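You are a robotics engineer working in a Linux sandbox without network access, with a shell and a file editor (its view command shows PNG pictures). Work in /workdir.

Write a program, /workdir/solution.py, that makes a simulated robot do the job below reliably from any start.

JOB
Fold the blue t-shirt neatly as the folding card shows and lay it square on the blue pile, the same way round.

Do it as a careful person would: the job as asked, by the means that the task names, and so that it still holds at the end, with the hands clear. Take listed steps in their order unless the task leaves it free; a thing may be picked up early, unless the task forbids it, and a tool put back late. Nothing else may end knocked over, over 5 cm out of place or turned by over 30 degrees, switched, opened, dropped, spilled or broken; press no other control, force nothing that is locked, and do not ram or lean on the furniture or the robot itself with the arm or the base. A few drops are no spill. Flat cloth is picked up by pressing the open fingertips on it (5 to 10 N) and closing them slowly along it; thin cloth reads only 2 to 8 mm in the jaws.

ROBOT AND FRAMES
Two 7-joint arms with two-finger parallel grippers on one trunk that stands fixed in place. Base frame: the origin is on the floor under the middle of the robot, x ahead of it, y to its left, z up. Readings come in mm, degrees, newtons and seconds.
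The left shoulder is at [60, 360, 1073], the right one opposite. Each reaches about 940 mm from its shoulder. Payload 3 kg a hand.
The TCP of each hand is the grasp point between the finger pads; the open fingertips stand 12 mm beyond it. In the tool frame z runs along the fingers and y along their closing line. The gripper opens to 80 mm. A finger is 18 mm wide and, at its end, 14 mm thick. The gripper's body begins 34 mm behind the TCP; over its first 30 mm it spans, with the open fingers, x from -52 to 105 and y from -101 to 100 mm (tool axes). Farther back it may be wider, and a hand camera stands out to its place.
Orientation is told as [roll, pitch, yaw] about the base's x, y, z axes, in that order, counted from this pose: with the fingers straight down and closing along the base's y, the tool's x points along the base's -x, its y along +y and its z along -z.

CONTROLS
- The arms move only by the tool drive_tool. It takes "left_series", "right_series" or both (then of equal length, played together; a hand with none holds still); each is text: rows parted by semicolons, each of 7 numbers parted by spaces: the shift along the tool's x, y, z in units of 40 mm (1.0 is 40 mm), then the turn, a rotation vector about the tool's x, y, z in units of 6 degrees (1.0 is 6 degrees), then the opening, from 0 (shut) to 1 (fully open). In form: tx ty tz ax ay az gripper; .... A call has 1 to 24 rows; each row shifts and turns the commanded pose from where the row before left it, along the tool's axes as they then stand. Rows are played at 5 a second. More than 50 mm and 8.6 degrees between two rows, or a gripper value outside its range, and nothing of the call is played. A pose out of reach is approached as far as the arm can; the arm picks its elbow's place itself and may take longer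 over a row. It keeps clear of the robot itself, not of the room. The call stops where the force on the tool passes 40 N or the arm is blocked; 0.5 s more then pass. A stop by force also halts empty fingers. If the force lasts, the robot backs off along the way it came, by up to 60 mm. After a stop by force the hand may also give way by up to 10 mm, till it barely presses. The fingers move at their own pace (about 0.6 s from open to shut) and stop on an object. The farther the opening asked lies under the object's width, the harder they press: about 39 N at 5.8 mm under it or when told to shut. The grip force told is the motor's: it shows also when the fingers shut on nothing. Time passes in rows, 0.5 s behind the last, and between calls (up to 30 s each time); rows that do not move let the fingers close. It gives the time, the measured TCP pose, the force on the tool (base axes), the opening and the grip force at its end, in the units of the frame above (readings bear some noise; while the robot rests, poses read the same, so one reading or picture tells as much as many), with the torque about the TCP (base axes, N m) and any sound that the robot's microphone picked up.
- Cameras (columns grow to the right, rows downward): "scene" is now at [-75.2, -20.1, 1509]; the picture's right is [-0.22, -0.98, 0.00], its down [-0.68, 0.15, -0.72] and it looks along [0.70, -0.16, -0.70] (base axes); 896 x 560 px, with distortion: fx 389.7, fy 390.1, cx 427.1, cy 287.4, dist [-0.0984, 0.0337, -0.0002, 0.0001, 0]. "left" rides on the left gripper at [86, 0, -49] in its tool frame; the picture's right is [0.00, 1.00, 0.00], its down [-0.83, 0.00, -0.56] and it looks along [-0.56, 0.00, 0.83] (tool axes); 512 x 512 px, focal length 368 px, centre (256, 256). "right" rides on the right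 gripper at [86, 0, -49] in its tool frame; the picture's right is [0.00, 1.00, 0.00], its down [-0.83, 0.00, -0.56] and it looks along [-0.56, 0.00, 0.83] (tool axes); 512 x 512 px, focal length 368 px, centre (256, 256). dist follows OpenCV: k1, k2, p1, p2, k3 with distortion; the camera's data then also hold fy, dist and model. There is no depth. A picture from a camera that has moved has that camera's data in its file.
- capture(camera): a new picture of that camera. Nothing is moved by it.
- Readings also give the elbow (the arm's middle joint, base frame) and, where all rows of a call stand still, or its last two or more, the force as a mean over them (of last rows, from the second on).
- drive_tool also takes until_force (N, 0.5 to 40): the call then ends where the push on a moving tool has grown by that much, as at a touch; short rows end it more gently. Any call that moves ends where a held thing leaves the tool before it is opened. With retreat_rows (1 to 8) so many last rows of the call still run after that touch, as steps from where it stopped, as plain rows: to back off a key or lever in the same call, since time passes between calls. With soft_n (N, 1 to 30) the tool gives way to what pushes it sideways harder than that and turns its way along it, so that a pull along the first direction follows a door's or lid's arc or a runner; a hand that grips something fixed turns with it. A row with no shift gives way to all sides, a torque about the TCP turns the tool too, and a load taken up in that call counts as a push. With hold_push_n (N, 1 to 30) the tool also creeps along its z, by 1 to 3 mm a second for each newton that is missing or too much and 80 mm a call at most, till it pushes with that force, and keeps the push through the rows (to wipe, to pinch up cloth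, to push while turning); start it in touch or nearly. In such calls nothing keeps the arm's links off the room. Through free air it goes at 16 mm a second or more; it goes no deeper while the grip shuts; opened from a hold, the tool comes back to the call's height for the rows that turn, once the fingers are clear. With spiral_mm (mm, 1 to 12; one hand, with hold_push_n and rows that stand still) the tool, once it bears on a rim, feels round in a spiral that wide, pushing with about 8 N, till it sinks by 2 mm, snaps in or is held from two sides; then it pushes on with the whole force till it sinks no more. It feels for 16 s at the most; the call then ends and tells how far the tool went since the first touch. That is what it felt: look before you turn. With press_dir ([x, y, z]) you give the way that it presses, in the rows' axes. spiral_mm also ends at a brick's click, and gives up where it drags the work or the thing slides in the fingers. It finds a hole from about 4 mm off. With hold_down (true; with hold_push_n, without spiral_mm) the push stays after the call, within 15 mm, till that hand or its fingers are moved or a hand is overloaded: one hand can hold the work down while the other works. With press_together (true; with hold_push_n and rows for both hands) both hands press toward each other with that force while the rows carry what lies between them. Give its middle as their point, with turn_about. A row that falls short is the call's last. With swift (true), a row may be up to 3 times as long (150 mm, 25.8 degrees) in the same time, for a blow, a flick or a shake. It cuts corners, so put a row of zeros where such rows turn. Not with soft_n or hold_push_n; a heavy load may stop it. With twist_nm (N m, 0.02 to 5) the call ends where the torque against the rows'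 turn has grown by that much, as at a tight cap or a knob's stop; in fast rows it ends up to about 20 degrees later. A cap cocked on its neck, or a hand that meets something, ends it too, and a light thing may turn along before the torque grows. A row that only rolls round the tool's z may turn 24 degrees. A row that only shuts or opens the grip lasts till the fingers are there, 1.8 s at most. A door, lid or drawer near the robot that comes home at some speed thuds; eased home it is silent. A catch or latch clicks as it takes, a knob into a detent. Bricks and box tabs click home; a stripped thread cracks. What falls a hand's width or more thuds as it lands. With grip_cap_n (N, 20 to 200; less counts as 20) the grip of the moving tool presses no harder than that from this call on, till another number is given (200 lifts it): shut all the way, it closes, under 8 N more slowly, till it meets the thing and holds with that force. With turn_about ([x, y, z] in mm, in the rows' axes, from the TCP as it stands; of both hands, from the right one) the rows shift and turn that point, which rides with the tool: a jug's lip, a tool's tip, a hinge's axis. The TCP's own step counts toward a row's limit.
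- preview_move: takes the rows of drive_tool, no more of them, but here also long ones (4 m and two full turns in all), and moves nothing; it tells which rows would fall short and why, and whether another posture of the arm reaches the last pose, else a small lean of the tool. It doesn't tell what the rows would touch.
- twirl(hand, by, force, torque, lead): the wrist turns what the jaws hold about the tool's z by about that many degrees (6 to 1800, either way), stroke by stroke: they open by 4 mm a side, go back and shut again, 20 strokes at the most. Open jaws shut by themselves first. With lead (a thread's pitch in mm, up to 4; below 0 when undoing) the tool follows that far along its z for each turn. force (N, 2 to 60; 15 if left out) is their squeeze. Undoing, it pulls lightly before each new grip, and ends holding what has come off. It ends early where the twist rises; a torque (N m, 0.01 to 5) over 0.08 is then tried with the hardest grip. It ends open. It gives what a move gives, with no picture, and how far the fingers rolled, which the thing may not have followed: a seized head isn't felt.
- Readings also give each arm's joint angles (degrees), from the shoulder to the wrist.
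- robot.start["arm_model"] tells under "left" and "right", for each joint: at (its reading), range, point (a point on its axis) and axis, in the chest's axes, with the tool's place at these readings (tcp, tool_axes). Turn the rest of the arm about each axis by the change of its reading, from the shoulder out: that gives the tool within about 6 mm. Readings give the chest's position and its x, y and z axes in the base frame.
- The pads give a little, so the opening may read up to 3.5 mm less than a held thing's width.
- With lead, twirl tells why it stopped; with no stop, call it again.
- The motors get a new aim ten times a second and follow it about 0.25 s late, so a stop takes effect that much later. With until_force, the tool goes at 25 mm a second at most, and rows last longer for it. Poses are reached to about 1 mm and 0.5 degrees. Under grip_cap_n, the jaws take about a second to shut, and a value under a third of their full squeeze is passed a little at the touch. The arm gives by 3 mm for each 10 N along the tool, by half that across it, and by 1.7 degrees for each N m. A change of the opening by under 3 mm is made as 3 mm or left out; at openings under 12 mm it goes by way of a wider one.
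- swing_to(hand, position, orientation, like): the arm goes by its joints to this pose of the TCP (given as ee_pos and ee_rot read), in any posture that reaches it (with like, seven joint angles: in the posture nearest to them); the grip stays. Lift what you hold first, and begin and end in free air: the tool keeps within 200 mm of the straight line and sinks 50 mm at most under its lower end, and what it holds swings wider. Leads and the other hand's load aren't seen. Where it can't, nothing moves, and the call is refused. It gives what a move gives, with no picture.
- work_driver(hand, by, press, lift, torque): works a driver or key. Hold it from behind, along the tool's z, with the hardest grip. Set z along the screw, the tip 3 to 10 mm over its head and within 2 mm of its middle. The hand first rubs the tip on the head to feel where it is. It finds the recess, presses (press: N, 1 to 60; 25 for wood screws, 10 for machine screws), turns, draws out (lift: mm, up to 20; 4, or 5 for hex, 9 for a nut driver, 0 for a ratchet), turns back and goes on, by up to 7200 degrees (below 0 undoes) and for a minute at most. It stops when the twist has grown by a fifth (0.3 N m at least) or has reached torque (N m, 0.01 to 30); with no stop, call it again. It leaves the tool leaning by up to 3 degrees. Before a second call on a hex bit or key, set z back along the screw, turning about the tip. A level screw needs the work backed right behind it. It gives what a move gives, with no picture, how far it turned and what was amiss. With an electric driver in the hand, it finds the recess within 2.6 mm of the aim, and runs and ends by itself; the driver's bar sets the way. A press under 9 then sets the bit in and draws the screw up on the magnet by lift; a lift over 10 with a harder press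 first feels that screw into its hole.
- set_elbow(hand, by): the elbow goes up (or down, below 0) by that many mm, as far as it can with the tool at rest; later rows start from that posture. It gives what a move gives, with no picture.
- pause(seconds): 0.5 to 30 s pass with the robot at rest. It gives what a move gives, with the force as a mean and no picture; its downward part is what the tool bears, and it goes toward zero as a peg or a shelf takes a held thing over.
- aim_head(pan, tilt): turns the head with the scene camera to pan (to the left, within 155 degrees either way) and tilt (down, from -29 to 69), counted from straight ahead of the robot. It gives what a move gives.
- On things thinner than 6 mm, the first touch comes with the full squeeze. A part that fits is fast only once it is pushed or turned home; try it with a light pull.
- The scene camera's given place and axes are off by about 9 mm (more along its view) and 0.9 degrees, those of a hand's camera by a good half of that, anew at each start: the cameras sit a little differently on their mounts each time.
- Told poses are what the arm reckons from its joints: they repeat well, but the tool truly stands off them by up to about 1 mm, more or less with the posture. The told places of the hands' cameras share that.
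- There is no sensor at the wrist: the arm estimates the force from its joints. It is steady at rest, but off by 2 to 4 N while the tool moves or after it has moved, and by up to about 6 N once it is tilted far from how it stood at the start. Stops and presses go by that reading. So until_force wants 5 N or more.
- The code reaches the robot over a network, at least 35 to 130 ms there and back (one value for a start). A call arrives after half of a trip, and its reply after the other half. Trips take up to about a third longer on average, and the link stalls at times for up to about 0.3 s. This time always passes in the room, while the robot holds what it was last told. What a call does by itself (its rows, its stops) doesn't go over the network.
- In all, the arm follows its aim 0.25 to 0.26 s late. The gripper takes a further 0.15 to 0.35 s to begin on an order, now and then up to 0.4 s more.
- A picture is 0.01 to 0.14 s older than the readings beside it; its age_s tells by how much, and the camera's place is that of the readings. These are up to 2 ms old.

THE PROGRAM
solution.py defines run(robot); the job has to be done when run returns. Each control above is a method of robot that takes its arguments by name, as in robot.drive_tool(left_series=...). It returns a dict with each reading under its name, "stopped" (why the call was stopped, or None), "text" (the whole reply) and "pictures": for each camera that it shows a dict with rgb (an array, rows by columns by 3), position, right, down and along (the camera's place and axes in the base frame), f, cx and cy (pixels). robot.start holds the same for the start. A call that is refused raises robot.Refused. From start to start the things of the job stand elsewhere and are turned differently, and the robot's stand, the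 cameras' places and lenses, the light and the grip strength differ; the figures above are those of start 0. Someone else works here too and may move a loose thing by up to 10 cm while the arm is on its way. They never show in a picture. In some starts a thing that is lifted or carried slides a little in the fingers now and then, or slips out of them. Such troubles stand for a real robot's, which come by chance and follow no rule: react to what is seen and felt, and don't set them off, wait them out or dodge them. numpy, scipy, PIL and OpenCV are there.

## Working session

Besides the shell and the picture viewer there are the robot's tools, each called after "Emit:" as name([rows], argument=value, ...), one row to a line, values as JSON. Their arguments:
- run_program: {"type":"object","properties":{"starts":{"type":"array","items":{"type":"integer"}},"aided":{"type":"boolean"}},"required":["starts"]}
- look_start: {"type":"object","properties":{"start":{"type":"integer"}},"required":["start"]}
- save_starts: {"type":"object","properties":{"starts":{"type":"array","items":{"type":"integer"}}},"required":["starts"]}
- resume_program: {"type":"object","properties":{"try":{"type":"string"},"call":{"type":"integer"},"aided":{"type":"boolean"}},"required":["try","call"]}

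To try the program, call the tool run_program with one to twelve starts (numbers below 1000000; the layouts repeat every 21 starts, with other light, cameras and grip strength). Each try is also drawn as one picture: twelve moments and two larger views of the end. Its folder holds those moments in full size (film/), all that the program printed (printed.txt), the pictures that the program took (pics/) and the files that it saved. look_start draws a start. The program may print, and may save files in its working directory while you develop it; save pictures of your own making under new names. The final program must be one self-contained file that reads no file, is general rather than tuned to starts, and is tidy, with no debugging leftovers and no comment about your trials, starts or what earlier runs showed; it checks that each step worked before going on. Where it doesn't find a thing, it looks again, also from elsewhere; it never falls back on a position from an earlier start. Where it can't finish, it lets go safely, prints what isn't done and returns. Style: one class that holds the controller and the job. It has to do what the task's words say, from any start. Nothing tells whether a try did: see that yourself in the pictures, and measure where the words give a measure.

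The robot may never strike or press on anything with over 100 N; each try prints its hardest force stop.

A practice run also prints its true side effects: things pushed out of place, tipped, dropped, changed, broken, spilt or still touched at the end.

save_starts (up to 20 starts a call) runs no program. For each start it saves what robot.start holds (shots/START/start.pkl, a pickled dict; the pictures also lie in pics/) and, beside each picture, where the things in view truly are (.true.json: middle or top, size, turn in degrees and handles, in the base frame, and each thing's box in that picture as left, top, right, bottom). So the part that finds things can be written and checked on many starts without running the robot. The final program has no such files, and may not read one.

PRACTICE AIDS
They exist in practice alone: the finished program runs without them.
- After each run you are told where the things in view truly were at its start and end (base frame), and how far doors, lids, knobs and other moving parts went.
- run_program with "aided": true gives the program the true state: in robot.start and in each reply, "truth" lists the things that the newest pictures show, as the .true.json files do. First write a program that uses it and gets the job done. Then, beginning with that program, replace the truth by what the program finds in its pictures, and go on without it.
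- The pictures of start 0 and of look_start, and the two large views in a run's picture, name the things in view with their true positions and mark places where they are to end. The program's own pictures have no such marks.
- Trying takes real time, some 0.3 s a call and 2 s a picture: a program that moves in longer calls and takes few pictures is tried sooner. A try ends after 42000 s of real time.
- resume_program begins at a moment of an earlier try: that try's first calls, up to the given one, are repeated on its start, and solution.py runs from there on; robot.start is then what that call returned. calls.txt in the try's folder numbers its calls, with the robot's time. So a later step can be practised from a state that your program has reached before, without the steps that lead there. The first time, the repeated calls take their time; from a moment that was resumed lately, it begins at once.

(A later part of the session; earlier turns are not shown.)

```bash
cd /workdir; diff dev/final_045.py dev/final_046.py; cat dev/r11.py; cat dev/r25.py; cat dev/ins.py; cat dev/tw2.py
```

```text
40a41
> TRIM_WIDTH = 267.0      # across the folded shirt, when it does not splay
61c62
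<         self.grasp = None      # each hand's place and axes on a fold that both hold
---
>         self.grasp = None      # each hand's place, axes and twist aloft on a fold that both hold
677c678
<         self.carry([{"left": on_arc("left", angle, 86, 55, 0), "right": on_arc("right", angle, 201, 148, 35)}
---
>         self.carry([{"left": on_arc("left", angle, 84, 55, 0), "right": on_arc("right", angle, 206, 148, 35)}
698c699,702
<         """Lift the shirt by its folded side, draw the far side flat, and lay the body down over it."""
---
>         """Lift the shirt by its folded side, draw the far side flat, and lay the body down over it.
> 
>         The shoulders are left a little narrower than the hem, because they splay when the shirt hangs.
>         """
704,705c708,709
<         def both(x, height, lean, y, stretch, sag=0.0, lag=0.0):
<             """The held edge, stretched by that much; its hem end lower by the sag and nearer by the lag."""
---
>         def both(x, height, lean, y, stretch, sag=0.0, lead=0.0):
>             """The held edge, stretched by that much; its hem end lower by the sag and farther out by the lead."""
707c711
<             ends["left"] -= (lag, 0, sag)
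---
>             ends["left"] += (lead, 0, -sag)
717c721
<         self.carry([both(self.edge + 249 * share, height, 0, goal, stretch, sag, 10 * share)
---
>         self.carry([both(self.edge + 228 * share, height, 0, goal, stretch, sag, 20 * share)
723c727
<     def take_across(self, middle, turn, width, inset, thickness, roll=0.0):
---
>     def take_across(self, middle, turn, width, inset, thickness, twist, roll=0.0):
728,729c732,733
<         half = width / 2 - inset
<         offsets = {"left": half - np.clip(2 * half - LEAST_SPAN, 0, 14), "right": -half}
---
>         half = max(width / 2 - inset, LEAST_SPAN / 2)
>         offsets = {"left": half - min(2 * half - LEAST_SPAN, 14), "right": -half}
741c745
<         first = grip("right", near, thickness, lean - TWIST)
---
>         first = grip("right", near, thickness, lean - twist)
750c754
<         self.grasp = {h: (np.array([offsets[h], 0, 0]), back @ held[h][1]) for h in HANDS}
---
>         self.grasp = {h: (np.array([offsets[h], 0, 0]), back @ held[h][1], twist * (h == "left")) for h in HANDS}
760,762c764,765
<             offset, axes = self.grasp[h]
<             twist = TWIST * aloft * (h == "left")
<             axes = spin @ Rotation.from_euler("yx", (twist, -tilt), degrees=True).as_matrix() @ axes
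---
>             offset, axes, twist = self.grasp[h]
>             axes = spin @ Rotation.from_euler("yx", (twist * aloft, -tilt), degrees=True).as_matrix() @ axes
777c780
<         self.take_across(np.array([x, y]), turn, np.ptp(sides), inset=42, thickness=4)
---
>         self.take_across(np.array([x, y]), turn, np.ptp(sides), inset=42, thickness=4, twist=TWIST)
836c839,841
<         self.take_across(spot, turn, np.ptp(sides), inset=46, thickness=7, roll=6)
---
>         splay = np.ptp(outline[abs(outline[:, 1] - outline[:, 1].min() - 120) < 12, 0]) - TRIM_WIDTH
>         twist = TWIST + np.clip(splay / 10, -0.5, 2)
>         self.take_across(spot, turn, np.ptp(sides), inset=46, thickness=7, twist=twist, roll=6)
846c851
<         aside = 5 + max(self.pile[3] - self.home[3], 0) / 2
---
>         aside = 1 + max(self.pile[3] - self.home[3], 0) / 2
848c853
<         along, across = self.heading(self.pile[1]), self.pile[1] + 87
---
>         along, across = self.heading(self.pile[1]), self.pile[1] + 85
def run(robot):
    s = Dev(Spy(robot)); s.shots=(); s.p['joints']=1; k=START%6; s.save=lambda:0
    s.log(str(s.p)); s.park(); s.table=740+62.; s.edge=[560,510][k%2]; inset=[32,45,58][k//2]
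    s.holding=lambda:True
    def poly(P):
        P=np.array(P,float); return np.concatenate([np.linspace(a,b,int(np.linalg.norm(b-a))) for a,b in zip(P,np.roll(P,-1,0))])
    def view(height,y=(170,-230)):
        axes = s.attitude(0, -8)
        s.move(**{h: [(s.at((s.edge + 30, v), 440-62) - axes @ CAMERA_IN_TOOL, axes, 1.0), ()] for h, v in zip(HANDS, y)})
        for h in HANDS: s.relax(h)
        n=s.edge+27; W=276
        if s.stage=='foldhem': return poly([(n,342),(n+W,342),(n+W,-345),(n,-345)])
        return poly([(n,345),(n+W,345),(n+W,0),(n,0)])
    def nopinch(grips,thickness,opening,least=0,step=120):
        s.move(step=step,**{h: [(p + 45 * UP, axes, opening), (p + 6 * UP,)] for h, (p, axes) in grips.items()}); s.note('pinch')
        if s.stage=='foldhem' and not hasattr(s,'swept'):
            s.swept=1; keep=s.aim['right']; p=keep[0]
            s.move(right=(p,s.attitude(0,8)),turn=2,step=5,until_force=10)
            a=s.measured('right')[1]; lean=np.degrees(np.arcsin(a[0,2])); s.log('   sweep %s lean %.1f top %.0f was %.1f F%s'%(s.state['stopped'],lean,s.measured('right')[0][0]+12*a[0,2]-287*a[0,2],np.degrees(np.arcsin(keep[1][0,2])),s.state['left_force']))
            s.move(right=keep)
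        s.table=740. if s.stage!='foldhem' else 740.+40
        return True
    s.pinch=nopinch; s.view_shirt=view; s.p.update(inset=inset,inset2=inset,twist=[0,12][START//6%2],elbow=START//6%2)
    s.log(str(s.p)); s.stages('fold_hem','part_hands')
    s.table=740+62.; s.pile=(np.array([max(s.edge+65,600),-232.]),[6,-6][k//2%2],353,282); s.pile_top=779+25
    s.stages('lay_on_pile')
    s.move(left=((500, 450, 1100), s.attitude(-80)), right=(s.aim["right"][0] + (140, 0, 120), s.attitude(90))); s.note('end')


import os
START = int(os.getcwd().split('start')[-1].split('_')[0])
OFFS = [(100, 0), (-100, 0), (0, 100), (0, -100), (35, -30), (-25, 35), (100, 0), (-100, 0), (0, 100), (0, -100), (60, 60), (-50, -50)]
class Dev(ShirtFolder):
    looks = 0
    def look(s, camera):
        p = super().look(camera)
        if camera == 'scene':
            s.looks += 1; print('survey', s.looks)
            if s.looks == 1 and s.k >= 6: p['position'] = p['position'] + (*OFFS[s.k], 0)
        return p
    def send(s, rows, **o):
        super().send(rows, **o)
        if s.state['stopped']: print('STOP', str(s.state['stopped'])[:90], s.state['left_ee_pos'], s.state['left_force'])
    def find_side(s):
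        side = super().find_side(); print('side', side); s.side = side; return side
    def pinch(s, grips, *a, **k):
        t = [t for t in s.robot.start['truth'] if t['name'] == 'blue t-shirt'][0]['own_corners']
        print('RESULT', s.k, OFFS[s.k], 'corner', s.side[0] - t[0][:2], 'cuff', s.side[1] - t[3][:2], 'turn %.1f edge %.0f table %.1f surveys %d' % (s.side[2], s.edge, s.table, s.looks))
        return True
def run(robot):
    np.set_printoptions(precision=0, suppress=True, legacy='1.25')
    s = Dev(robot); s.k = START % 12
    if not s.attempt(s.get_ready, 'ready'): return
    if s.k < 6: s.heap = s.heap + OFFS[s.k]
    print('table %.1f edge %.0f surveys %d' % (s.table, s.edge, s.looks))
    if s.k in (2, 7) and s.attempt(s.take_side, 'side'):
        s.withdraw()
        if s.k >= 6:
            s.pile = (s.pile[0] + (OFFS[s.k] if s.looks > 1 else (0, 0)), *s.pile[1:])
            s.park()
            if s.attempt(s.find_pile, 'pile'): print('PILE', s.pile)
"""packet flare against the true insets of the first hang"""
import sys; sys.path.insert(0,'/workdir/dev')
import numpy as np, os, cv2, glob, pickle, re
import fake, final as S
fake.S=S
def load(f):
    p=pickle.load(open(f[:-4]+'.cam','rb')); p['rgb']=cv2.imread(f)[...,::-1].copy(); p['free']=np.unpackbits(p['free']).reshape(p['rgb'].shape[:2]); return p
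s=S.ShirtFolder(fake.Fake()); s.table=740.; R=[]
for b in sys.argv[1:]:
  for d in sorted(glob.glob('runs/%s_start*'%b),key=lambda d:int(d.split('start')[1])):
   try:
    L=open(d+'/log.txt').read().split('\n'); par=eval(L[0]); g=lambda n:[load(f) for f in sorted(glob.glob(d+'/v/*_%s_*.jpg'%n))[:2]]
    K=g('layonpile'); e=K[0]['position'][0]-30
    o=s.outlines(g('foldhem'),s.at((e+170,0),10),(200,400))[0]; y=o[:,1].min()+368; x=o[abs(o[:,1]-y)<15,0]; n_,f_=x.min(),x.max()
    i=[k for k,l in enumerate(L) if ' lifted ' in l][0]; l=[l for l in L[:i] if ' pinched ' in l][-1]; a,c=(eval(re.search(k+r'(\[\S+)',l).group(1)) for k in (' L',' R')); w=[float(v) for v in re.findall(r' w([\d.]+)',L[i])]
    o=s.outlines(K,s.at((max(e+124,660),200),14),(260,300))[0]; y0=o[:,1].min(); ex=lambda v:(lambda x:(x.min(),x.max()))(o[abs(o[:,1]-y0-v)<12,0]); p0,p2=ex(35),ex(220)
    R.append((par.get('twist',10),par.get('near_twist',10 if b>'027' else 0),f_-n_,f_-a[0],c[0]+5-n_,np.ptp(p0),np.ptp(p2),p2[1]-p0[1],p0[0]-p2[0],*w))
    if b<='031': print(d[5:].ljust(12),'tw %2.0f/%2.0f strip %3.0f insets %3.0f %3.0f packet %3.0f %3.0f flare far %3.0f near %3.0f w %.1f %.1f'%R[-1],flush=True)
   except Exception as x: print(d,'--',repr(x)[:60])
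R=np.array(R); R=R[(R[:,6]<380)&(R[:,5]>225)]; d=dict(zip('tf tn s inf inn p0 p2 ff fn wl wr'.split(),R.T)); d['fl']=d['p2']-d['s']; d['in']=(d['inf']+d['inn'])/2; d['t']=(d['tf']+d['tn'])/2
for name,sets in (('fl',(['t','in'],['t','in','s'],['tf','tn','inf','inn','s'])),('ff',(['tf','inf'],)),('fn',(['tn','inn'],))):
    Y=d[name]
    for cols in sets:
        X=np.c_[np.array([d[c] for c in cols]).T,np.ones(len(Y))]; k=np.linalg.lstsq(X,Y,rcond=None)[0]; s=(Y-X@k).std(ddof=X.shape[1]); print(name,cols,np.round(k,2).tolist(),'se',(s*np.sqrt(np.diag(np.linalg.inv(X.T@X))))[:-1].round(2),'res %.1f'%s,len(Y))
"""true widths from the last top view: sight rays meet the droop curve.  tw2.py batch..."""
import sys; sys.path.insert(0,'/workdir/dev')
import numpy as np, os, cv2, glob, pickle, re, json
import fake, final as S
fake.S=S; UP=S.UP
def load(f):
    p=pickle.load(open(f[:-4]+'.cam','rb')); p['rgb']=cv2.imread(f)[...,::-1].copy(); p['free']=np.unpackbits(p['free']).reshape(p['rgb'].shape[:2]); return p
def pic(f):
    j=json.load(open(f[:-4]+'.json')); j={k:(np.array(v) if isinstance(v,list) else v) for k,v in j.items()}
    j['rgb']=cv2.imread(f)[...,::-1].copy(); j['free']=np.ones(j['rgb'].shape[:2],np.uint8); return j
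s=S.ShirtFolder(fake.Fake()); s.table=740.; C=[]; W=[]
for b in sys.argv[1:]:
  for d in sorted(glob.glob('runs/%s_start*'%b),key=lambda d:int(d.split('start')[1])):
   try:
    B=None
    if os.path.exists(d+'/log.txt'):
        L=open(d+'/log.txt').read(); fs=[f for f in sorted(glob.glob(d+'/v/*_right.jpg')) if re.search('returnpile|finish|findpile',f)]; p=load(fs[-1]); n=int(os.path.basename(fs[-1])[:3])
        l=[l for l in L.split('\n') if re.match(r'\d+ ==',l) and 'box' in l and 'folded blue' in l and int(l.split()[0])>=n][0]
        B=np.array(eval(re.search(r'box(\S+)',l).group(1)),float); B=B[np.argsort(-B[:,0])][:2]
        pc=[np.array(eval(m)) for m in re.findall(r'folded blue (\[.*?\])',l)]; yaw=[float(m) for m in re.findall(r'folded blue \[.*?\]/(\S+)',l)]; k=int(np.argmax([q[2] for q in pc])); pc=pc[k]; yaw=yaw[k]+90
    else:
        p=s.shifted(pic(sorted(glob.glob(d+'/pics/*.png'))[-1]),pickle.load(open(d+'/mount.pkl','rb'))['right'])
    c=np.array([*(p['position']+(15,20,0))[:2],785.]); o=s.outlines([p],c,(270,220),least=50000)[0]; mid,turn,l_,w_=s.box(o)
    txt=''
    if B is not None:
        F=s.frame(yaw); q=(o-pc[:2])@F.T
        for v in B:
            u=(p['position']+(v-p['position'])*(785-p['position'][2])/(v-p['position'])[2])[:2]; u=F@(u-pc[:2]); t=F@(v[:2]-pc[:2]); sg=np.sign(t[1])
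            seen=(sg*q[abs(q[:,0]-min(u[0],135))<12,1]).max(); most=(sg*q[:,1]).max()
            C.append((abs(t[1]),v[2],abs(u[1]),seen,most)); txt+='  true %3.0f z%3.0f projected %3.0f seen %3.0f most %3.0f'%C[-1]
    W.append(w_); print(d[5:].ljust(13),'at z785: %3.0f x %3.0f'%(l_,w_),txt,flush=True)
   except Exception as x: print(d,'--',repr(x)[:60])
print(np.mean(W).round(),np.std(W).round(1))
if C:
    C=np.array(C)
    for lo in range(120,170,5):
        m=(C[:,0]>=lo)&(C[:,0]<lo+5)
        if m.any(): print(lo,m.sum(),C[m].mean(0).round(1),C[m,1].std().round(1))
```

```bash
cd /workdir; cat dev/sw.py; echo ------; cat dev/st.py; echo -----; for b in 027 030 031 032 034 036 037 041; do for d in $(ls -d runs/${b}_start* | head -12); do head -1 $d/log.txt 2>/dev/null | cut -c1-420; done | sort | uniq -c | head -4; done; grep -h sweep runs/026*/log.txt
```

```text
"""strip after the Z-lay, relative to the table edge"""
import os,sys,glob,pickle,cv2,re,numpy as np
exec(open('dev/sol.py').read())
def load(f):
    p=pickle.load(open(f[:-4]+'.cam','rb')); p['rgb']=cv2.imread(f)[...,::-1]; p['free']=np.unpackbits(p['free']).reshape(p['rgb'].shape[:2]); return p
s=ShirtFolder.__new__(ShirtFolder)
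for b in sys.argv[1:]:
  rows=[]
  for d in sorted(glob.glob('runs/%s_start*'%b),key=lambda d:int(d.split('start')[1])):
    L=open(d+'/log.txt').read() if os.path.exists(d+'/log.txt') else ''
    fs=sorted(glob.glob(d+'/v/*foldhem*.jpg'))[:2]
    if len(fs)<2: continue
    edge=pickle.load(open(sorted(glob.glob(d+'/state*.pkl'))[-1],'rb'))['edge']
    o=s.outlines([load(f) for f in fs],np.array([edge+220,0,750.]),(320,430))[0]
    n,f=s.profile(o,180),s.profile(o,0); y0=o[:,1].min(); at=lambda p,y:np.median(p[abs(p[:,1]-y0-y)<20,0])-edge
    ys=(630,500,368,220,90)
    laid=[l for l in L.split('\n') if ' laid ' in l][0]; pe=[l for l in L.split('\n') if ' peeled ' in l][0]
    w=re.findall(r' w([\d.]+)',pe); F=re.search(r'F(\S+)',pe).group(1)
    neck=eval(re.search(r'neck(\S+)',[l for l in L.split('\n') if '== fold_far_side' in l][0]).group(1))
    par=' '.join(re.findall(r": ([-\d.]+)[,}]",L.split('\n')[0]))
    rows.append((edge>530,'%-4s %-14s e%.0f near %s far %s W %s neckoff %3.0f w%s F%s'%(d.split('start')[1],par,edge,*[' '.join('%3.0f'%v for v in r) for r in ([at(n,y) for y in ys],[at(f,y) for y in ys],[at(f,y)-at(n,y) for y in ys])],neck[0]-edge-(at(n,90)+at(f,90))/2,'/'.join(w),F)))
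  print(b); print('\n'.join(r[1] for r in sorted(rows,key=lambda r:r[0])))
------
"""strip, packet and final shapes of unaided runs: st.py batch..."""
import sys; sys.path.insert(0,'/workdir'); sys.path.insert(0,'/workdir/dev')
import numpy as np, os, json, cv2, glob, pickle
import fake, final as S
fake.S=S; UP=S.UP
def pic(f):
    j=json.load(open(f[:-4]+'.json')); j={k:(np.array(v) if isinstance(v,list) else v) for k,v in j.items()}
    j['rgb']=cv2.imread(f)[...,::-1].copy(); j['free']=np.ones(j['rgb'].shape[:2],np.uint8); return j
def top(s,P,c,half):
    pl=s.grid(c,half); best=np.zeros(pl.shape[:2],np.float32); out=np.zeros(pl.shape,np.uint8)
    for p in P:
        px=s.project(p,pl); ray=p['position']-pl; st=ray[...,2]/np.linalg.norm(ray,axis=-1)*cv2.remap(p['free'],px,None,0)
        im=cv2.remap(np.ascontiguousarray(p['rgb'][...,::-1]),px,None,1); out=np.where((st>best)[...,None],im,out); best=np.maximum(best,st)
    return np.ascontiguousarray(cv2.convertScaleAbs(out,alpha=190/np.percentile(out[100:-100,100:-100,0],60))[::-1,::-1])
T=[];U=[];D={}
for b in sys.argv[1:]:
  for d in sorted(glob.glob('runs/%s_start*'%b),key=lambda d:int(d.split('start')[1])):
    name=d.split('start')[1]; fs=sorted(glob.glob(d+'/pics/*.png'))[3:]
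    s=S.ShirtFolder(fake.Fake()); s.mount=pickle.load(open(d+'/mount.pkl','rb')); s.table=740.
    lefts=[i for i,f in enumerate(fs) if 'left' in f]
    def two(i):
        P=[s.shifted(pic(f),s.mount[h]) for f,h in zip(fs[i:i+2],S.HANDS)]
        for p in P: p['free'][355:,:150]=0; p['free'][355:,-150:]=0
        return P
    P=two(lefts[-2]); e=P[0]['position'][0]-30; c=s.at((e+170,0),10); o=s.outlines(P,c,(200,400))[0]; im=top(s,P,c,(190,390)); cv2.putText(im,name,(5,25),0,.9,(0,0,255),2); T.append(im)
    y0=o[:,1].min(); ext=lambda o,y:(lambda x:(x.min(),x.max()))(o[abs(o[:,1]-y)<12,0])
    sx=np.array([ext(o,y0+v) for v in (70,140,250,368,500,640)])
    P=two(lefts[-1]); c=s.at((max(e+124,660),200),14); o=s.outlines(P,c,(200,260))[0]; im=top(s,P,c,(190,230)); cv2.putText(im,name,(5,25),0,.9,(0,0,255),2); U.append(im)
    y0=o[:,1].min(); px=np.array([ext(o,y0+v) for v in (290,220,120,35)])
    P=[s.shifted(pic(f),s.mount['right']) for f in (fs[-1],fs[-2])]; c=np.array([*(P[0]['position']+(15,20,0))[:2],780.]); t=s.track(P,c); c[2]=np.median(s.triangulate(P,t)[0][:,2])
    o=s.outlines(P[:1],c,(270,220),least=50000)[0]; mid,turn=s.box(o)[:2]
    xs=np.arange(-155,125,5)
    def sides(turn):
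        q=(o-mid)@s.frame(turn).T; return [np.array([(sg*q[abs(q[:,0]-x)<3,1]).max() for x in xs]) for sg in (1,-1)]
    le,ri=sides(turn); boxed=max(le.max()-np.median(le),ri.max()-np.median(ri))
    turn+=np.degrees(np.arctan(s.line(np.c_[(le-ri)/2,xs])[1])); le,ri=sides(turn)
    off=[(v-np.polyval(s.line(np.c_[v,xs])[::-1],xs)).max() for v in (le,ri)]
    w=le+ri; fw=[w[abs(xs-x)<13].max() for x in (110,40,-60,-145)]
    D[name]=np.r_[np.ptp(sx,axis=1),np.ptp(px,axis=1),fw,le.max()-np.median(le),ri.max()-np.median(ri),*off,boxed]
    print(name,'strip %3.0f %3.0f %3.0f |%3.0f| %3.0f %3.0f  packet %3.0f %3.0f %3.0f %3.0f  final %3.0f %3.0f %3.0f %3.0f  jut L%3.0f R%3.0f  off line L%3.0f R%3.0f  boxed %2.0f'%tuple(D[name]),' strip near',(sx[:,0]-e).round().astype(int),'far',(sx[:,1]-e).round().astype(int),flush=True)
A=np.array(list(D.values())); print('mean',A.mean(0).round()); print('std ',A.std(0).round())
for f,out,n,sc in (('a',T,4,.6),('b',U,6,.68)):
    while len(out)%n: out.append(out[0]*0)
    cv2.imwrite('pics/%s.jpg'%f,cv2.resize(np.vstack([np.hstack(out[i:i+n]) for i in range(0,len(out),n)]),None,fx=sc,fy=sc,interpolation=cv2.INTER_AREA))
-----
      1 {'joints': 1, 'inset': 32, 'inset2': 32, 'twist': 0, 'roll': 0, 'top': 265, 'back': 55, 'push_lean': 25, 'press': 14, 'last': 20}
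      1 {'joints': 1, 'inset': 32, 'inset2': 32, 'twist': 0, 'roll': 6, 'top': 280, 'back': 55, 'push_lean': 25, 'press': 20, 'last': 20}
      1 {'joints': 1, 'inset': 32, 'inset2': 32, 'twist': 12, 'roll': 0, 'top': 265, 'back': 70, 'push_lean': 25, 'press': 20, 'last': 20}
      1 {'joints': 1, 'inset': 32, 'inset2': 32, 'twist': 12, 'roll': 6, 'top': 280, 'back': 70, 'push_lean': 25, 'press': 14, 'last': 20}
      1 {'joints': 1, 'inset': 42, 'inset2': 42, 'twist': 14, 'near_twist': 14}
      1 {'joints': 1, 'inset': 42, 'inset2': 42, 'twist': 14, 'near_twist': 6}
      1 {'joints': 1, 'inset': 42, 'inset2': 42, 'twist': 20, 'near_twist': 14}
      1 {'joints': 1, 'inset': 42, 'inset2': 42, 'twist': 20, 'near_twist': 6}
      1 {'joints': 1, 'inset': 38, 'margin': 12, 'roll': 10, 'end': -143}
      1 {'joints': 1, 'inset': 38, 'margin': 12, 'roll': 6, 'end': -143}
      1 {'joints': 1, 'inset': 38, 'margin': 18, 'roll': 10, 'end': -148}
      1 {'joints': 1, 'inset': 38, 'margin': 18, 'roll': 6, 'end': -148}
      1 {'joints': 1, 'stereo': 1, 'pace': 54, 'skew': 13, 'out': 261, 'lag': 10}
      1 {'joints': 1, 'stereo': 1, 'pace': 54, 'skew': 13, 'out': 268, 'lag': 6}
      1 {'joints': 1, 'stereo': 1, 'pace': 54, 'skew': 6, 'out': 261, 'lag': 10}
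      1 {'joints': 1, 'stereo': 1, 'pace': 54, 'skew': 6, 'out': 268, 'lag': 6}
      1 {'joints': 1, 'pace': 68, 'skew': 13, 'top': 249}
      1 {'joints': 1, 'pace': 68, 'skew': 13, 'top': 257}
      1 {'joints': 1, 'pace': 68, 'skew': 13, 'top': 265}
      1 {'joints': 1, 'pace': 68, 'skew': 18, 'top': 249}
      2 {'joints': 1, 'extra': 0, 'twist': 10, 'near_twist': 10}
      2 {'joints': 1, 'extra': 0, 'twist': 15, 'near_twist': 15}
      2 {'joints': 1, 'extra': 16, 'twist': 10, 'near_twist': 10}
      2 {'joints': 1, 'extra': 16, 'twist': 15, 'near_twist': 15}
      1 {'joints': 1, 'pat': 10, 'probe': 0, 'slip': 'foldfarside'}
      1 {'joints': 1, 'pat': 10, 'probe': 0, 'slip': 'layonpile'}
      2 {'joints': 1, 'pat': 10, 'probe': 0}
      2 {'joints': 1, 'pat': 10, 'probe': 1}
      4 {'joints': 1, 'twist': 10, 'near_twist': 10, 'out': 245}
      4 {'joints': 1, 'twist': 12, 'near_twist': 12, 'out': 247}
      4 {'joints': 1, 'twist': 12, 'near_twist': 12, 'out': 255}
   sweep None lean 27.0 top 488 was 32.5 F[0.8, 1.0, 0.6]
   sweep None lean 14.5 top 496 was 21.2 F[-0.3, 0.5, -0.8]
   sweep None lean 32.6 top 490 was 38.3 F[-0.3, 1.1, -2.7]
   sweep None lean 23.1 top 482 was 26.9 F[1.8, -1.8, 1.0]
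   sweep None lean 31.2 top 483 was 35.6 F[0.6, 0.8, -1.2]
   sweep None lean 17.0 top 497 was 24.1 F[-1.0, -0.5, 0.5]
   sweep None lean 32.0 top 492 was 38.3 F[-0.2, 2.8, -0.1]
   sweep None lean 22.8 top 483 was 26.9 F[-1.0, 0.6, -0.1]
   sweep None lean 27.8 top 484 was 32.5 F[0.5, 0.4, 1.4]
   sweep None lean 15.4 top 492 was 21.2 F[-1.1, -1.6, -0.1]
   sweep None lean 29.8 top 488 was 35.6 F[-2.6, -0.2, -0.3]
   sweep None lean 20.2 top 482 was 24.1 F[-0.2, -0.2, 1.2]
```

```bash
cd /workdir; time python dev/st.py 042 045 046 2>&1 | tail -50
```

```text
300 strip 253 253 251 |250| 251 247  packet 265 254 249 256  final 281 277 264 252  jut L  6 R  7  off line L  2 R  2  boxed 12  strip near [19 14  9  7 11 27] far [272 267 260 257 262 274]
301 strip 262 260 261 |257| 259 257  packet 295 299 279 266  final 293 294 277 266  jut L  7 R  7  off line L  7 R  2  boxed  9  strip near [11  8  4  4  5  8] far [273 268 265 261 264 265]
302 strip 259 257 257 |259| 263 262  packet 277 286 265 264  final 279 274 264 259  jut L  5 R  8  off line L  1 R  2  boxed  9  strip near [ 9  4 -2 -5 -6 -2] far [268 261 255 254 257 260]
303 strip 267 267 264 |259| 255 254  packet 288 285 275 267  final 286 284 271 263  jut L  7 R  7  off line L  4 R  2  boxed  9  strip near [21 15  9  8 11 16] far [288 282 273 267 266 270]
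304 strip 259 254 252 |249| 250 241  packet 257 259 259 253  final 275 274 257 255  jut L  7 R  6  off line L  1 R  5  boxed  8  strip near [20 16 10  8  9 24] far [279 270 262 257 259 265]
305 strip 254 259 263 |263| 257 266  packet 333 322 291 272  final 286 291 282 268  jut L  7 R  4  off line L  3 R  1  boxed  8  strip near [22 19 13 11 14 21] far [276 278 276 274 271 287]
306 strip 258 255 249 |248| 245 248  packet 263 268 261 254  final 274 269 256 256  jut L  5 R 11  off line L  3 R  4  boxed 10  strip near [16 11  6  2  9 15] far [274 266 255 250 254 263]
307 strip 258 260 257 |254| 251 253  packet 278 278 268 261  final 285 277 263 254  jut L 10 R  8  off line L  3 R  1  boxed 13  strip near [16 11  9  9  9 14] far [274 271 266 263 260 267]
308 strip 250 257 253 |250| 253 248  packet 270 279 260 257  final 280 274 264 256  jut L  5 R  9  off line L  2 R  1  boxed 14  strip near [20 16 11 11 12 17] far [270 273 264 261 265 265]
309 strip 256 255 249 |248| 247 248  packet 293 299 272 255  final 300 294 268 255  jut L 12 R 11  off line L  4 R  2  boxed 17  strip near [20 16 13 11 14 22] far [276 271 262 259 261 270]
310 strip 252 260 266 |264| 263 264  packet 305 303 287 271  final 300 299 277 272  jut L  9 R  8  off line L  4 R  4  boxed 10  strip near [13  7  2  0  1  1] far [265 267 268 264 264 265]
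311 strip 256 255 257 |262| 264 261  packet 290 288 272 259  final 280 279 265 260  jut L  5 R  8  off line L  4 R  1  boxed  7  strip near [ 8  5 -2 -6 -7  1] far [264 260 255 256 257 262]
312 strip 262 263 259 |256| 256 264  packet 303 299 275 264  final 294 293 270 262  jut L 11 R  8  off line L  9 R  1  boxed 11  strip near [10  7  4  4  8 11] far [272 270 263 260 264 275]
313 strip 248 251 249 |253| 250 259  packet 256 256 250 253  final 280 275 263 263  jut L  5 R 10  off line L  5 R  5  boxed 13  strip near [19 12  7  3  9 15] far [267 263 256 256 259 274]
314 strip 264 259 249 |239| 237 251  packet 265 264 261 252  final 277 270 257 251  jut L  7 R 12  off line L  2 R  2  boxed 13  strip near [15  9  1 -3  3 15] far [279 268 250 236 240 266]
315 strip 258 257 255 |254| 256 261  packet 268 268 265 262  final 289 285 272 258  jut L  4 R  6  off line L  2 R  2  boxed 10  strip near [16 10  6  2  1  4] far [274 267 261 256 257 265]
316 strip 257 259 256 |260| 252 246  packet 286 291 281 263  final 289 296 280 256  jut L  9 R  7  off line L  3 R  2  boxed  9  strip near [23 16  9  6 10 18] far [280 275 265 266 262 264]
317 strip 254 254 256 |262| 259 262  packet 275 272 270 265  final 281 278 260 256  jut L  8 R  8  off line L  6 R  2  boxed 11  strip near [10  6  1 -3 -3 -3] far [264 260 257 259 256 259]
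318 strip 252 251 249 |252| 257 249  packet 282 285 265 256  final 279 271 256 251  jut L 10 R  8  off line L  5 R  2  boxed 10  strip near [19 14 10 11  5 17] far [271 265 259 263 262 266]
319 strip 263 264 265 |268| 266 262  packet 280 286 282 274  final 295 290 276 269  jut L  5 R  9  off line L  4 R  1  boxed  8  strip near [11  6  1 -2 -2  5] far [274 270 266 266 264 267]
320 strip 263 263 259 |255| 250 253  packet 315 298 275 258  final 305 300 276 259  jut L 10 R 10  off line L  4 R  2  boxed 13  strip near [11  7  3  2  1  5] far [274 270 262 257 251 258]
321 strip 251 251 253 |249| 247 252  packet 264 270 267 258  final 291 273 258 254  jut L 11 R 18  off line L  4 R 10  boxed 24  strip near [17 11  4  2  7 16] far [268 262 257 251 254 268]
322 strip 248 247 250 |248| 256 259  packet 275 276 258 252  final 280 276 261 258  jut L  6 R  9  off line L  4 R  2  boxed 10  strip near [16 12  6  4  2  5] far [264 259 256 252 258 264]
323 strip 258 258 260 |257| 256 256  packet 284 286 274 266  final 293 284 268 261  jut L  6 R 12  off line L  3 R  3  boxed 17  strip near [13  8  0 -3 -1  4] far [271 266 260 254 255 260]
324 strip 249 252 251 |253| 250 249  packet 278 281 268 253  final 285 279 256 253  jut L  8 R 16  off line L  3 R  5  boxed 17  strip near [ 0 -2 -4 -4  0  9] far [249 250 247 249 250 258]
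325 strip 253 252 251 |249| 246 240  packet 271 279 270 255  final 286 278 259 258  jut L 12 R 12  off line L  5 R  4  boxed 13  strip near [ 6  3  3  5 15 30] far [259 255 254 254 261 270]
326 strip 253 252 251 |250| 250 255  packet 275 273 257 254  final 283 276 261 257  jut L  9 R 10  off line L  3 R  2  boxed 11  strip near [ 9  6  4  5 13 23] far [262 258 255 255 263 278]
327 strip 250 251 252 |254| 248 253  packet 292 297 270 255  final 302 296 270 255  jut L 13 R 12  off line L  4 R  1  boxed 13  strip near [11  9  6  5 11 19] far [261 260 258 259 259 272]
328 strip 249 255 257 |260| 267 266  packet 306 301 271 259  final 292 285 270 262  jut L  5 R 10  off line L  4 R  3  boxed 10  strip near [ 9  6  6 10 12 27] far [258 261 263 270 279 293]
329 strip 248 249 247 |247| 248 248  packet 301 295 274 252  final 283 280 263 257  jut L  6 R  9  off line L  2 R  3  boxed 10  strip near [15 14 13 15 17 27] far [263 263 260 262 265 275]
330 strip 252 252 243 |246| 241 251  packet 270 271 259 260  final 281 275 259 256  jut L 10 R  9  off line L  4 R  2  boxed 11  strip near [-1 -4 -4 -3  3 14] far [251 248 239 243 244 265]
331 strip 251 253 258 |263| 270 268  packet 286 295 281 269  final 287 274 265 258  jut L 10 R 10  off line L  6 R  3  boxed 11  strip near [14 12 10  8  8 15] far [265 265 268 271 278 283]
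332 strip 258 257 257 |260| 261 262  packet 305 302 275 262  final 286 281 265 260  jut L  7 R 10  off line L  1 R  5  boxed 17  strip near [-2 -3 -2 -2  2 11] far [256 254 255 258 263 273]
333 strip 250 250 250 |250| 247 247  packet 310 292 267 249  final 309 296 265 255  jut L 18 R 16  off line L  5 R  4  boxed 26  strip near [14 11 10 12 16 30] far [264 261 260 262 263 277]
334 strip 263 266 263 |263| 265 268  packet 296 297 280 267  final 273 273 264 260  jut L  2 R  6  off line L  3 R  2  boxed  7  strip near [15 12 12 11 14 22] far [278 278 275 274 279 290]
335 strip 255 256 251 |250| 250 249  packet 263 268 255 258  final 292 283 259 253  jut L 13 R 12  off line L  5 R  2  boxed 16  strip near [12 10 11 11 14 25] far [267 266 262 261 264 274]
mean [255. 256. 255. 254. 254. 255. 284. 284. 269. 260. 287. 282. 266. 258.
   8.  10.   4.   3.  12.]
std  [ 5.  5.  6.  6.  8.  8. 18. 15. 10.  6.  9.  9.  7.  5.  3.  3.  2.  2.
  4.]
real	0m18.367s
user	0m17.080s
sys	0m1.844s
```

```bash
cd /workdir; python dev/st.py 045 046 >/dev/null 2>&1; python -c "
import cv2
for f in 'ab': print(cv2.imread('pics/%s.jpg'%f).shape)"; cat dev/ev2.py; python dev/ev2.py 045 046 | tail -30
```

```text
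(1368, 1872, 3)
(1034, 1877, 3)
"""unaided runs: top views, height maps and edges against the pile.  ev2.py batch"""
import sys; sys.path.insert(0,'/workdir'); sys.path.insert(0,'/workdir/dev')
import numpy as np, os, json, cv2, glob, pickle
import fake, final as S
fake.S=S; UP=S.UP
def pic(f):
    j=json.load(open(f[:-4]+'.json')); j={k:(np.array(v) if isinstance(v,list) else v) for k,v in j.items()}
    j['rgb']=cv2.imread(f)[...,::-1].copy(); j['free']=np.ones(j['rgb'].shape[:2],np.uint8); return j
def heights(s,P,flat):
    zs=np.arange(745,835,1.5); cost=[]
    for z in zs:
        v=[]
        for p in P:
            g=cv2.remap(s.brightness(p),s.project(p,flat+z*UP),None,cv2.INTER_LINEAR); g=cv2.GaussianBlur(g,(0,0),.9); g-=cv2.GaussianBlur(g,(0,0),4); v.append(g/np.sqrt(cv2.GaussianBlur(g*g,(0,0),5)+1e-6))
        cost.append(cv2.GaussianBlur(v[0]*v[1],(0,0),7))
    cost=np.array(cost); return zs[cost.argmax(0)],cost.max(0)
def face(s,P,c):
    c=np.array([c[0],c[1],780.]); t=s.track(P,c); c[2]=np.median(s.triangulate(P,t)[0][:,2]); return c
rows={k:[] for k in 'abcd'}
for d in sorted(glob.glob('runs/%s_start*'%sys.argv[1]),key=lambda d:int(d.split('start')[1])):
    name=d.split('start')[1]; fs=sorted(glob.glob(d+'/pics/*.png'))[3:]
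    r=fake.Fake(); q=list(fs); r.capture=lambda camera:{'pictures':{camera:pic(q.pop(0))}}
    s=S.ShirtFolder(r)
    if os.path.exists(d+'/mount.pkl'): s.mount=pickle.load(open(d+'/mount.pkl','rb'))
    else: s.survey(); s.calibrate(); pickle.dump(s.mount,open(d+'/mount.pkl','wb'))
    s.table=740.
    lefts=[i for i,f in enumerate(fs) if 'left' in f]; k=lefts[-1]
    def pair(i): return [s.shifted(pic(f),s.mount['right']) for f in (fs[i+1],fs[i])]
    def under(P): return (P[0]['position']+(15,20,0))[:2]
    def outline(P,c): return s.outlines(P[:1],c,(270,220),least=50000)[0]
    j=k
    while 'left' in fs[j-2]: j-=2
    P=pair(j-2); c=face(s,P,under(P)); bare=c[2]; pile=s.box(outline(P,c))
    first=[i for i in range(lefts[-2]+2,k) if 'right' in fs[i]]
    P=pair(k+2); c=face(s,P,under(P)); 
    out=[]
    for tag,P in (('laid',pair(k+2)),('end',pair(len(fs)-2))):
        c=face(s,P,under(P)); o=outline(P,c); b=s.box(o)
        mid,turn=(pile[0],pile[1]) if tag=='laid' else b[:2]
        A=np.array([s.heading(turn),s.heading(turn+90),UP]); flat=s.grid((0,0,0),(225,180))@A+(*mid,0)
        H,qq=heights(s,P,flat); H=H-bare
        im=cv2.remap(np.ascontiguousarray(P[0]['rgb'][...,::-1]),s.project(P[0],flat+c[2]*UP),None,cv2.INTER_LINEAR); im=cv2.convertScaleAbs(im,alpha=190/np.percentile(im[100:350,80:280,0],60))
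        o=(o-mid)@A[:2,:2].T
        m=np.zeros(H.shape,np.uint8); cv2.fillPoly(m,[(o[:,::-1]+(180,225)).astype(np.int32)],1)
        ok=(cv2.erode(m,np.ones((41,41)))>0)&(qq>.3)
        col=cv2.applyColorMap(np.clip(H*255/50,0,255).astype(np.uint8),cv2.COLORMAP_JET)*ok[...,None]
        for t in (im,col): cv2.rectangle(t,(180-142,225-178),(180+142,225+178),(0,255,255),1)
        med=np.median(H[ok]); p99=np.percentile(H[ok],99)
        side=lambda sg:np.array([(sg*o[abs(o[:,0]-x)<3,1]).max() for x in range(-150,120,10)]); le,ri=side(1),side(-1)
        ne=np.array([o[abs(o[:,1]-y)<3,0].min() for y in range(-110,111,10)])
        out.append('%s %3.0fx%3.0f turn %4.1f med %2.0f p99 %2.0f near %4.0f/%4.0f far %3.0f L %3.0f/%3.0f R %3.0f/%3.0f'%(tag,b[2],b[3],b[1]-turn if tag=='laid' else b[1],med,p99,np.median(ne),ne.min(),o[:,0].max(),np.median(le),le.max(),np.median(ri),ri.max()))
        for t,key in zip((im,col),'ab' if tag=='laid' else 'cd'):
            t=np.ascontiguousarray(t[::-1,::-1]).astype(np.uint8); cv2.putText(t,name,(5,20),0,.7,(0,0,255) if key in 'ac' else (255,255,255),2); rows[key].append(t)
    print(name,'pile %3.0fx%3.0f'%pile[2:],'|',' | '.join(out),flush=True)
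for f,out in rows.items():
    while len(out)%6: out.append(out[0]*0)
    sc=.9 if f in 'ac' else .6
    cv2.imwrite('pics/%s.jpg'%f,cv2.resize(np.vstack([np.hstack(out[i:i+6]) for i in range(0,len(out),6)]),None,fx=sc,fy=sc,interpolation=cv2.INTER_AREA))
312 pile 353x283 | laid 358x295 turn  2.0 med 27 p99 36 near -179/-183 far 179 L 138/151 R 136/144 | end 359x297 turn -3.7 med 24 p99 34 near -177/-179 far 179 L 140/149 R 138/149
313 pile 354x283 | laid 354x275 turn  1.9 med 30 p99 42 near -172/-176 far 183 L 132/140 R 127/134 | end 363x286 turn  6.8 med 21 p99 32 near -180/-181 far 182 L 140/143 R 130/138
314 pile 356x284 | laid 345x275 turn  2.8 med 38 p99 50 near -172/-186 far 169 L 133/142 R 123/131 | end 352x279 turn  5.6 med 31 p99 41 near -173/-176 far 176 L 134/140 R 127/140
315 pile 356x285 | laid 353x282 turn  2.7 med 33 p99 41 near -178/-180 far 178 L 139/148 R 129/134 | end 362x289 turn  7.2 med 24 p99 33 near -180/-181 far 181 L 143/145 R 134/145
316 pile 355x285 | laid 364x302 turn  0.4 med 27 p99 41 near -183/-190 far 175 L 140/151 R 139/151 | end 365x301 turn  1.2 med 24 p99 32 near -178/-182 far 182 L 143/150 R 142/150
317 pile 357x285 | laid 357x276 turn  3.1 med 34 p99 49 near -175/-181 far 182 L 129/143 R 126/133 | end 361x281 turn  4.5 med 29 p99 40 near -180/-181 far 181 L 136/140 R 130/141
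318 pile 357x286 | laid 352x278 turn  0.7 med 61 p99 61 near -169/-173 far 181 L 126/135 R 132/142 | end 353x281 turn  0.0 med 31 p99 43 near -174/-176 far 176 L 132/140 R 130/140
319 pile 361x289 | laid 360x291 turn  1.3 med 38 p99 53 near -173/-181 far 182 L 138/151 R 133/138 | end 366x296 turn  6.5 med 32 p99 40 near -181/-183 far 183 L 142/148 R 139/147
320 pile 356x284 | laid 358x307 turn  4.3 med 27 p99 39 near -180/-185 far 182 L 138/157 R 140/148 | end 368x305 turn  2.7 med 20 p99 30 near -183/-184 far 184 L 144/153 R 139/153
321 pile 354x284 | laid 362x289 turn  2.2 med 29 p99 49 near -173/-183 far 184 L 131/140 R 129/145 | end 358x291 turn  0.0 med 26 p99 43 near -177/-179 far 179 L 142/146 R 122/146
322 pile 358x287 | laid 361x284 turn  2.8 med 32 p99 53 near -177/-182 far 186 L 135/147 R 127/136 | end 368x281 turn  3.4 med 24 p99 35 near -183/-184 far 184 L 136/141 R 131/141
323 pile 355x284 | laid 362x288 turn  3.0 med 29 p99 41 near -178/-185 far 183 L 138/148 R 130/140 | end 366x294 turn  4.5 med 25 p99 34 near -180/-183 far 183 L 145/147 R 129/146
```

View /workdir/pics/b.jpg

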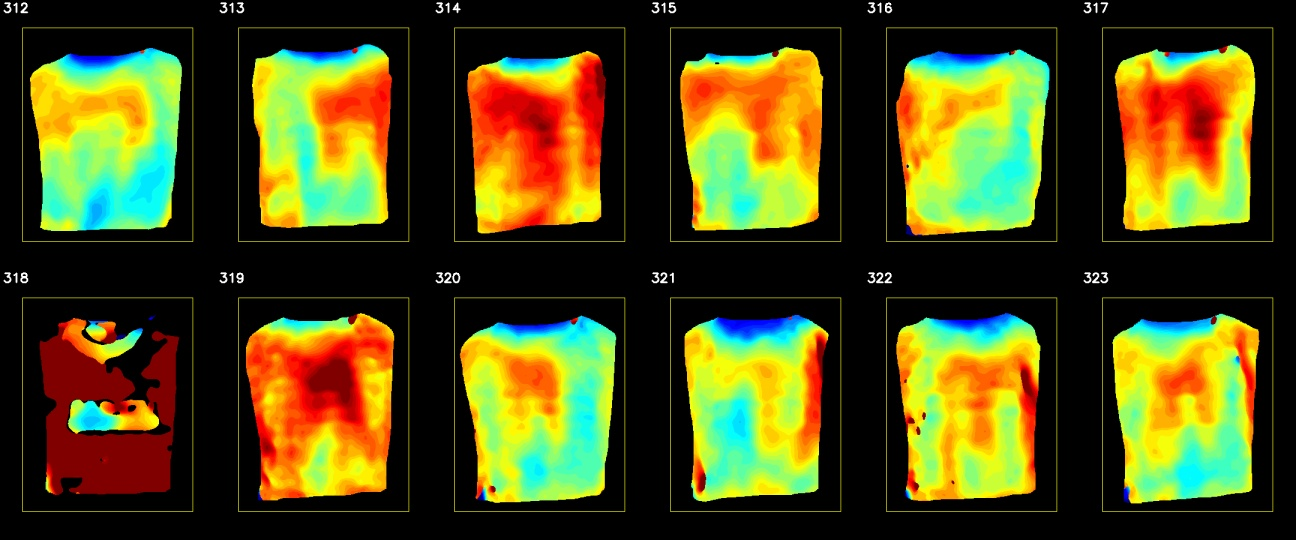

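```bash
cd /workdir; python dev/st.py 045 046 >/dev/null 2>&1; cp pics/b.jpg pics/packets.jpg; python dev/ev2.py 046 >/dev/null; cp pics/c.jpg pics/end046.jpg; python dev/ev2.py 045 >/dev/null; cp pics/c.jpg pics/end045.jpg; python -c "
import cv2,numpy as np
cv2.imwrite('pics/ends.jpg',np.vstack([cv2.imread('pics/end045.jpg'),cv2.imread('pics/end046.jpg')]))"
```

```text
(no output)
```

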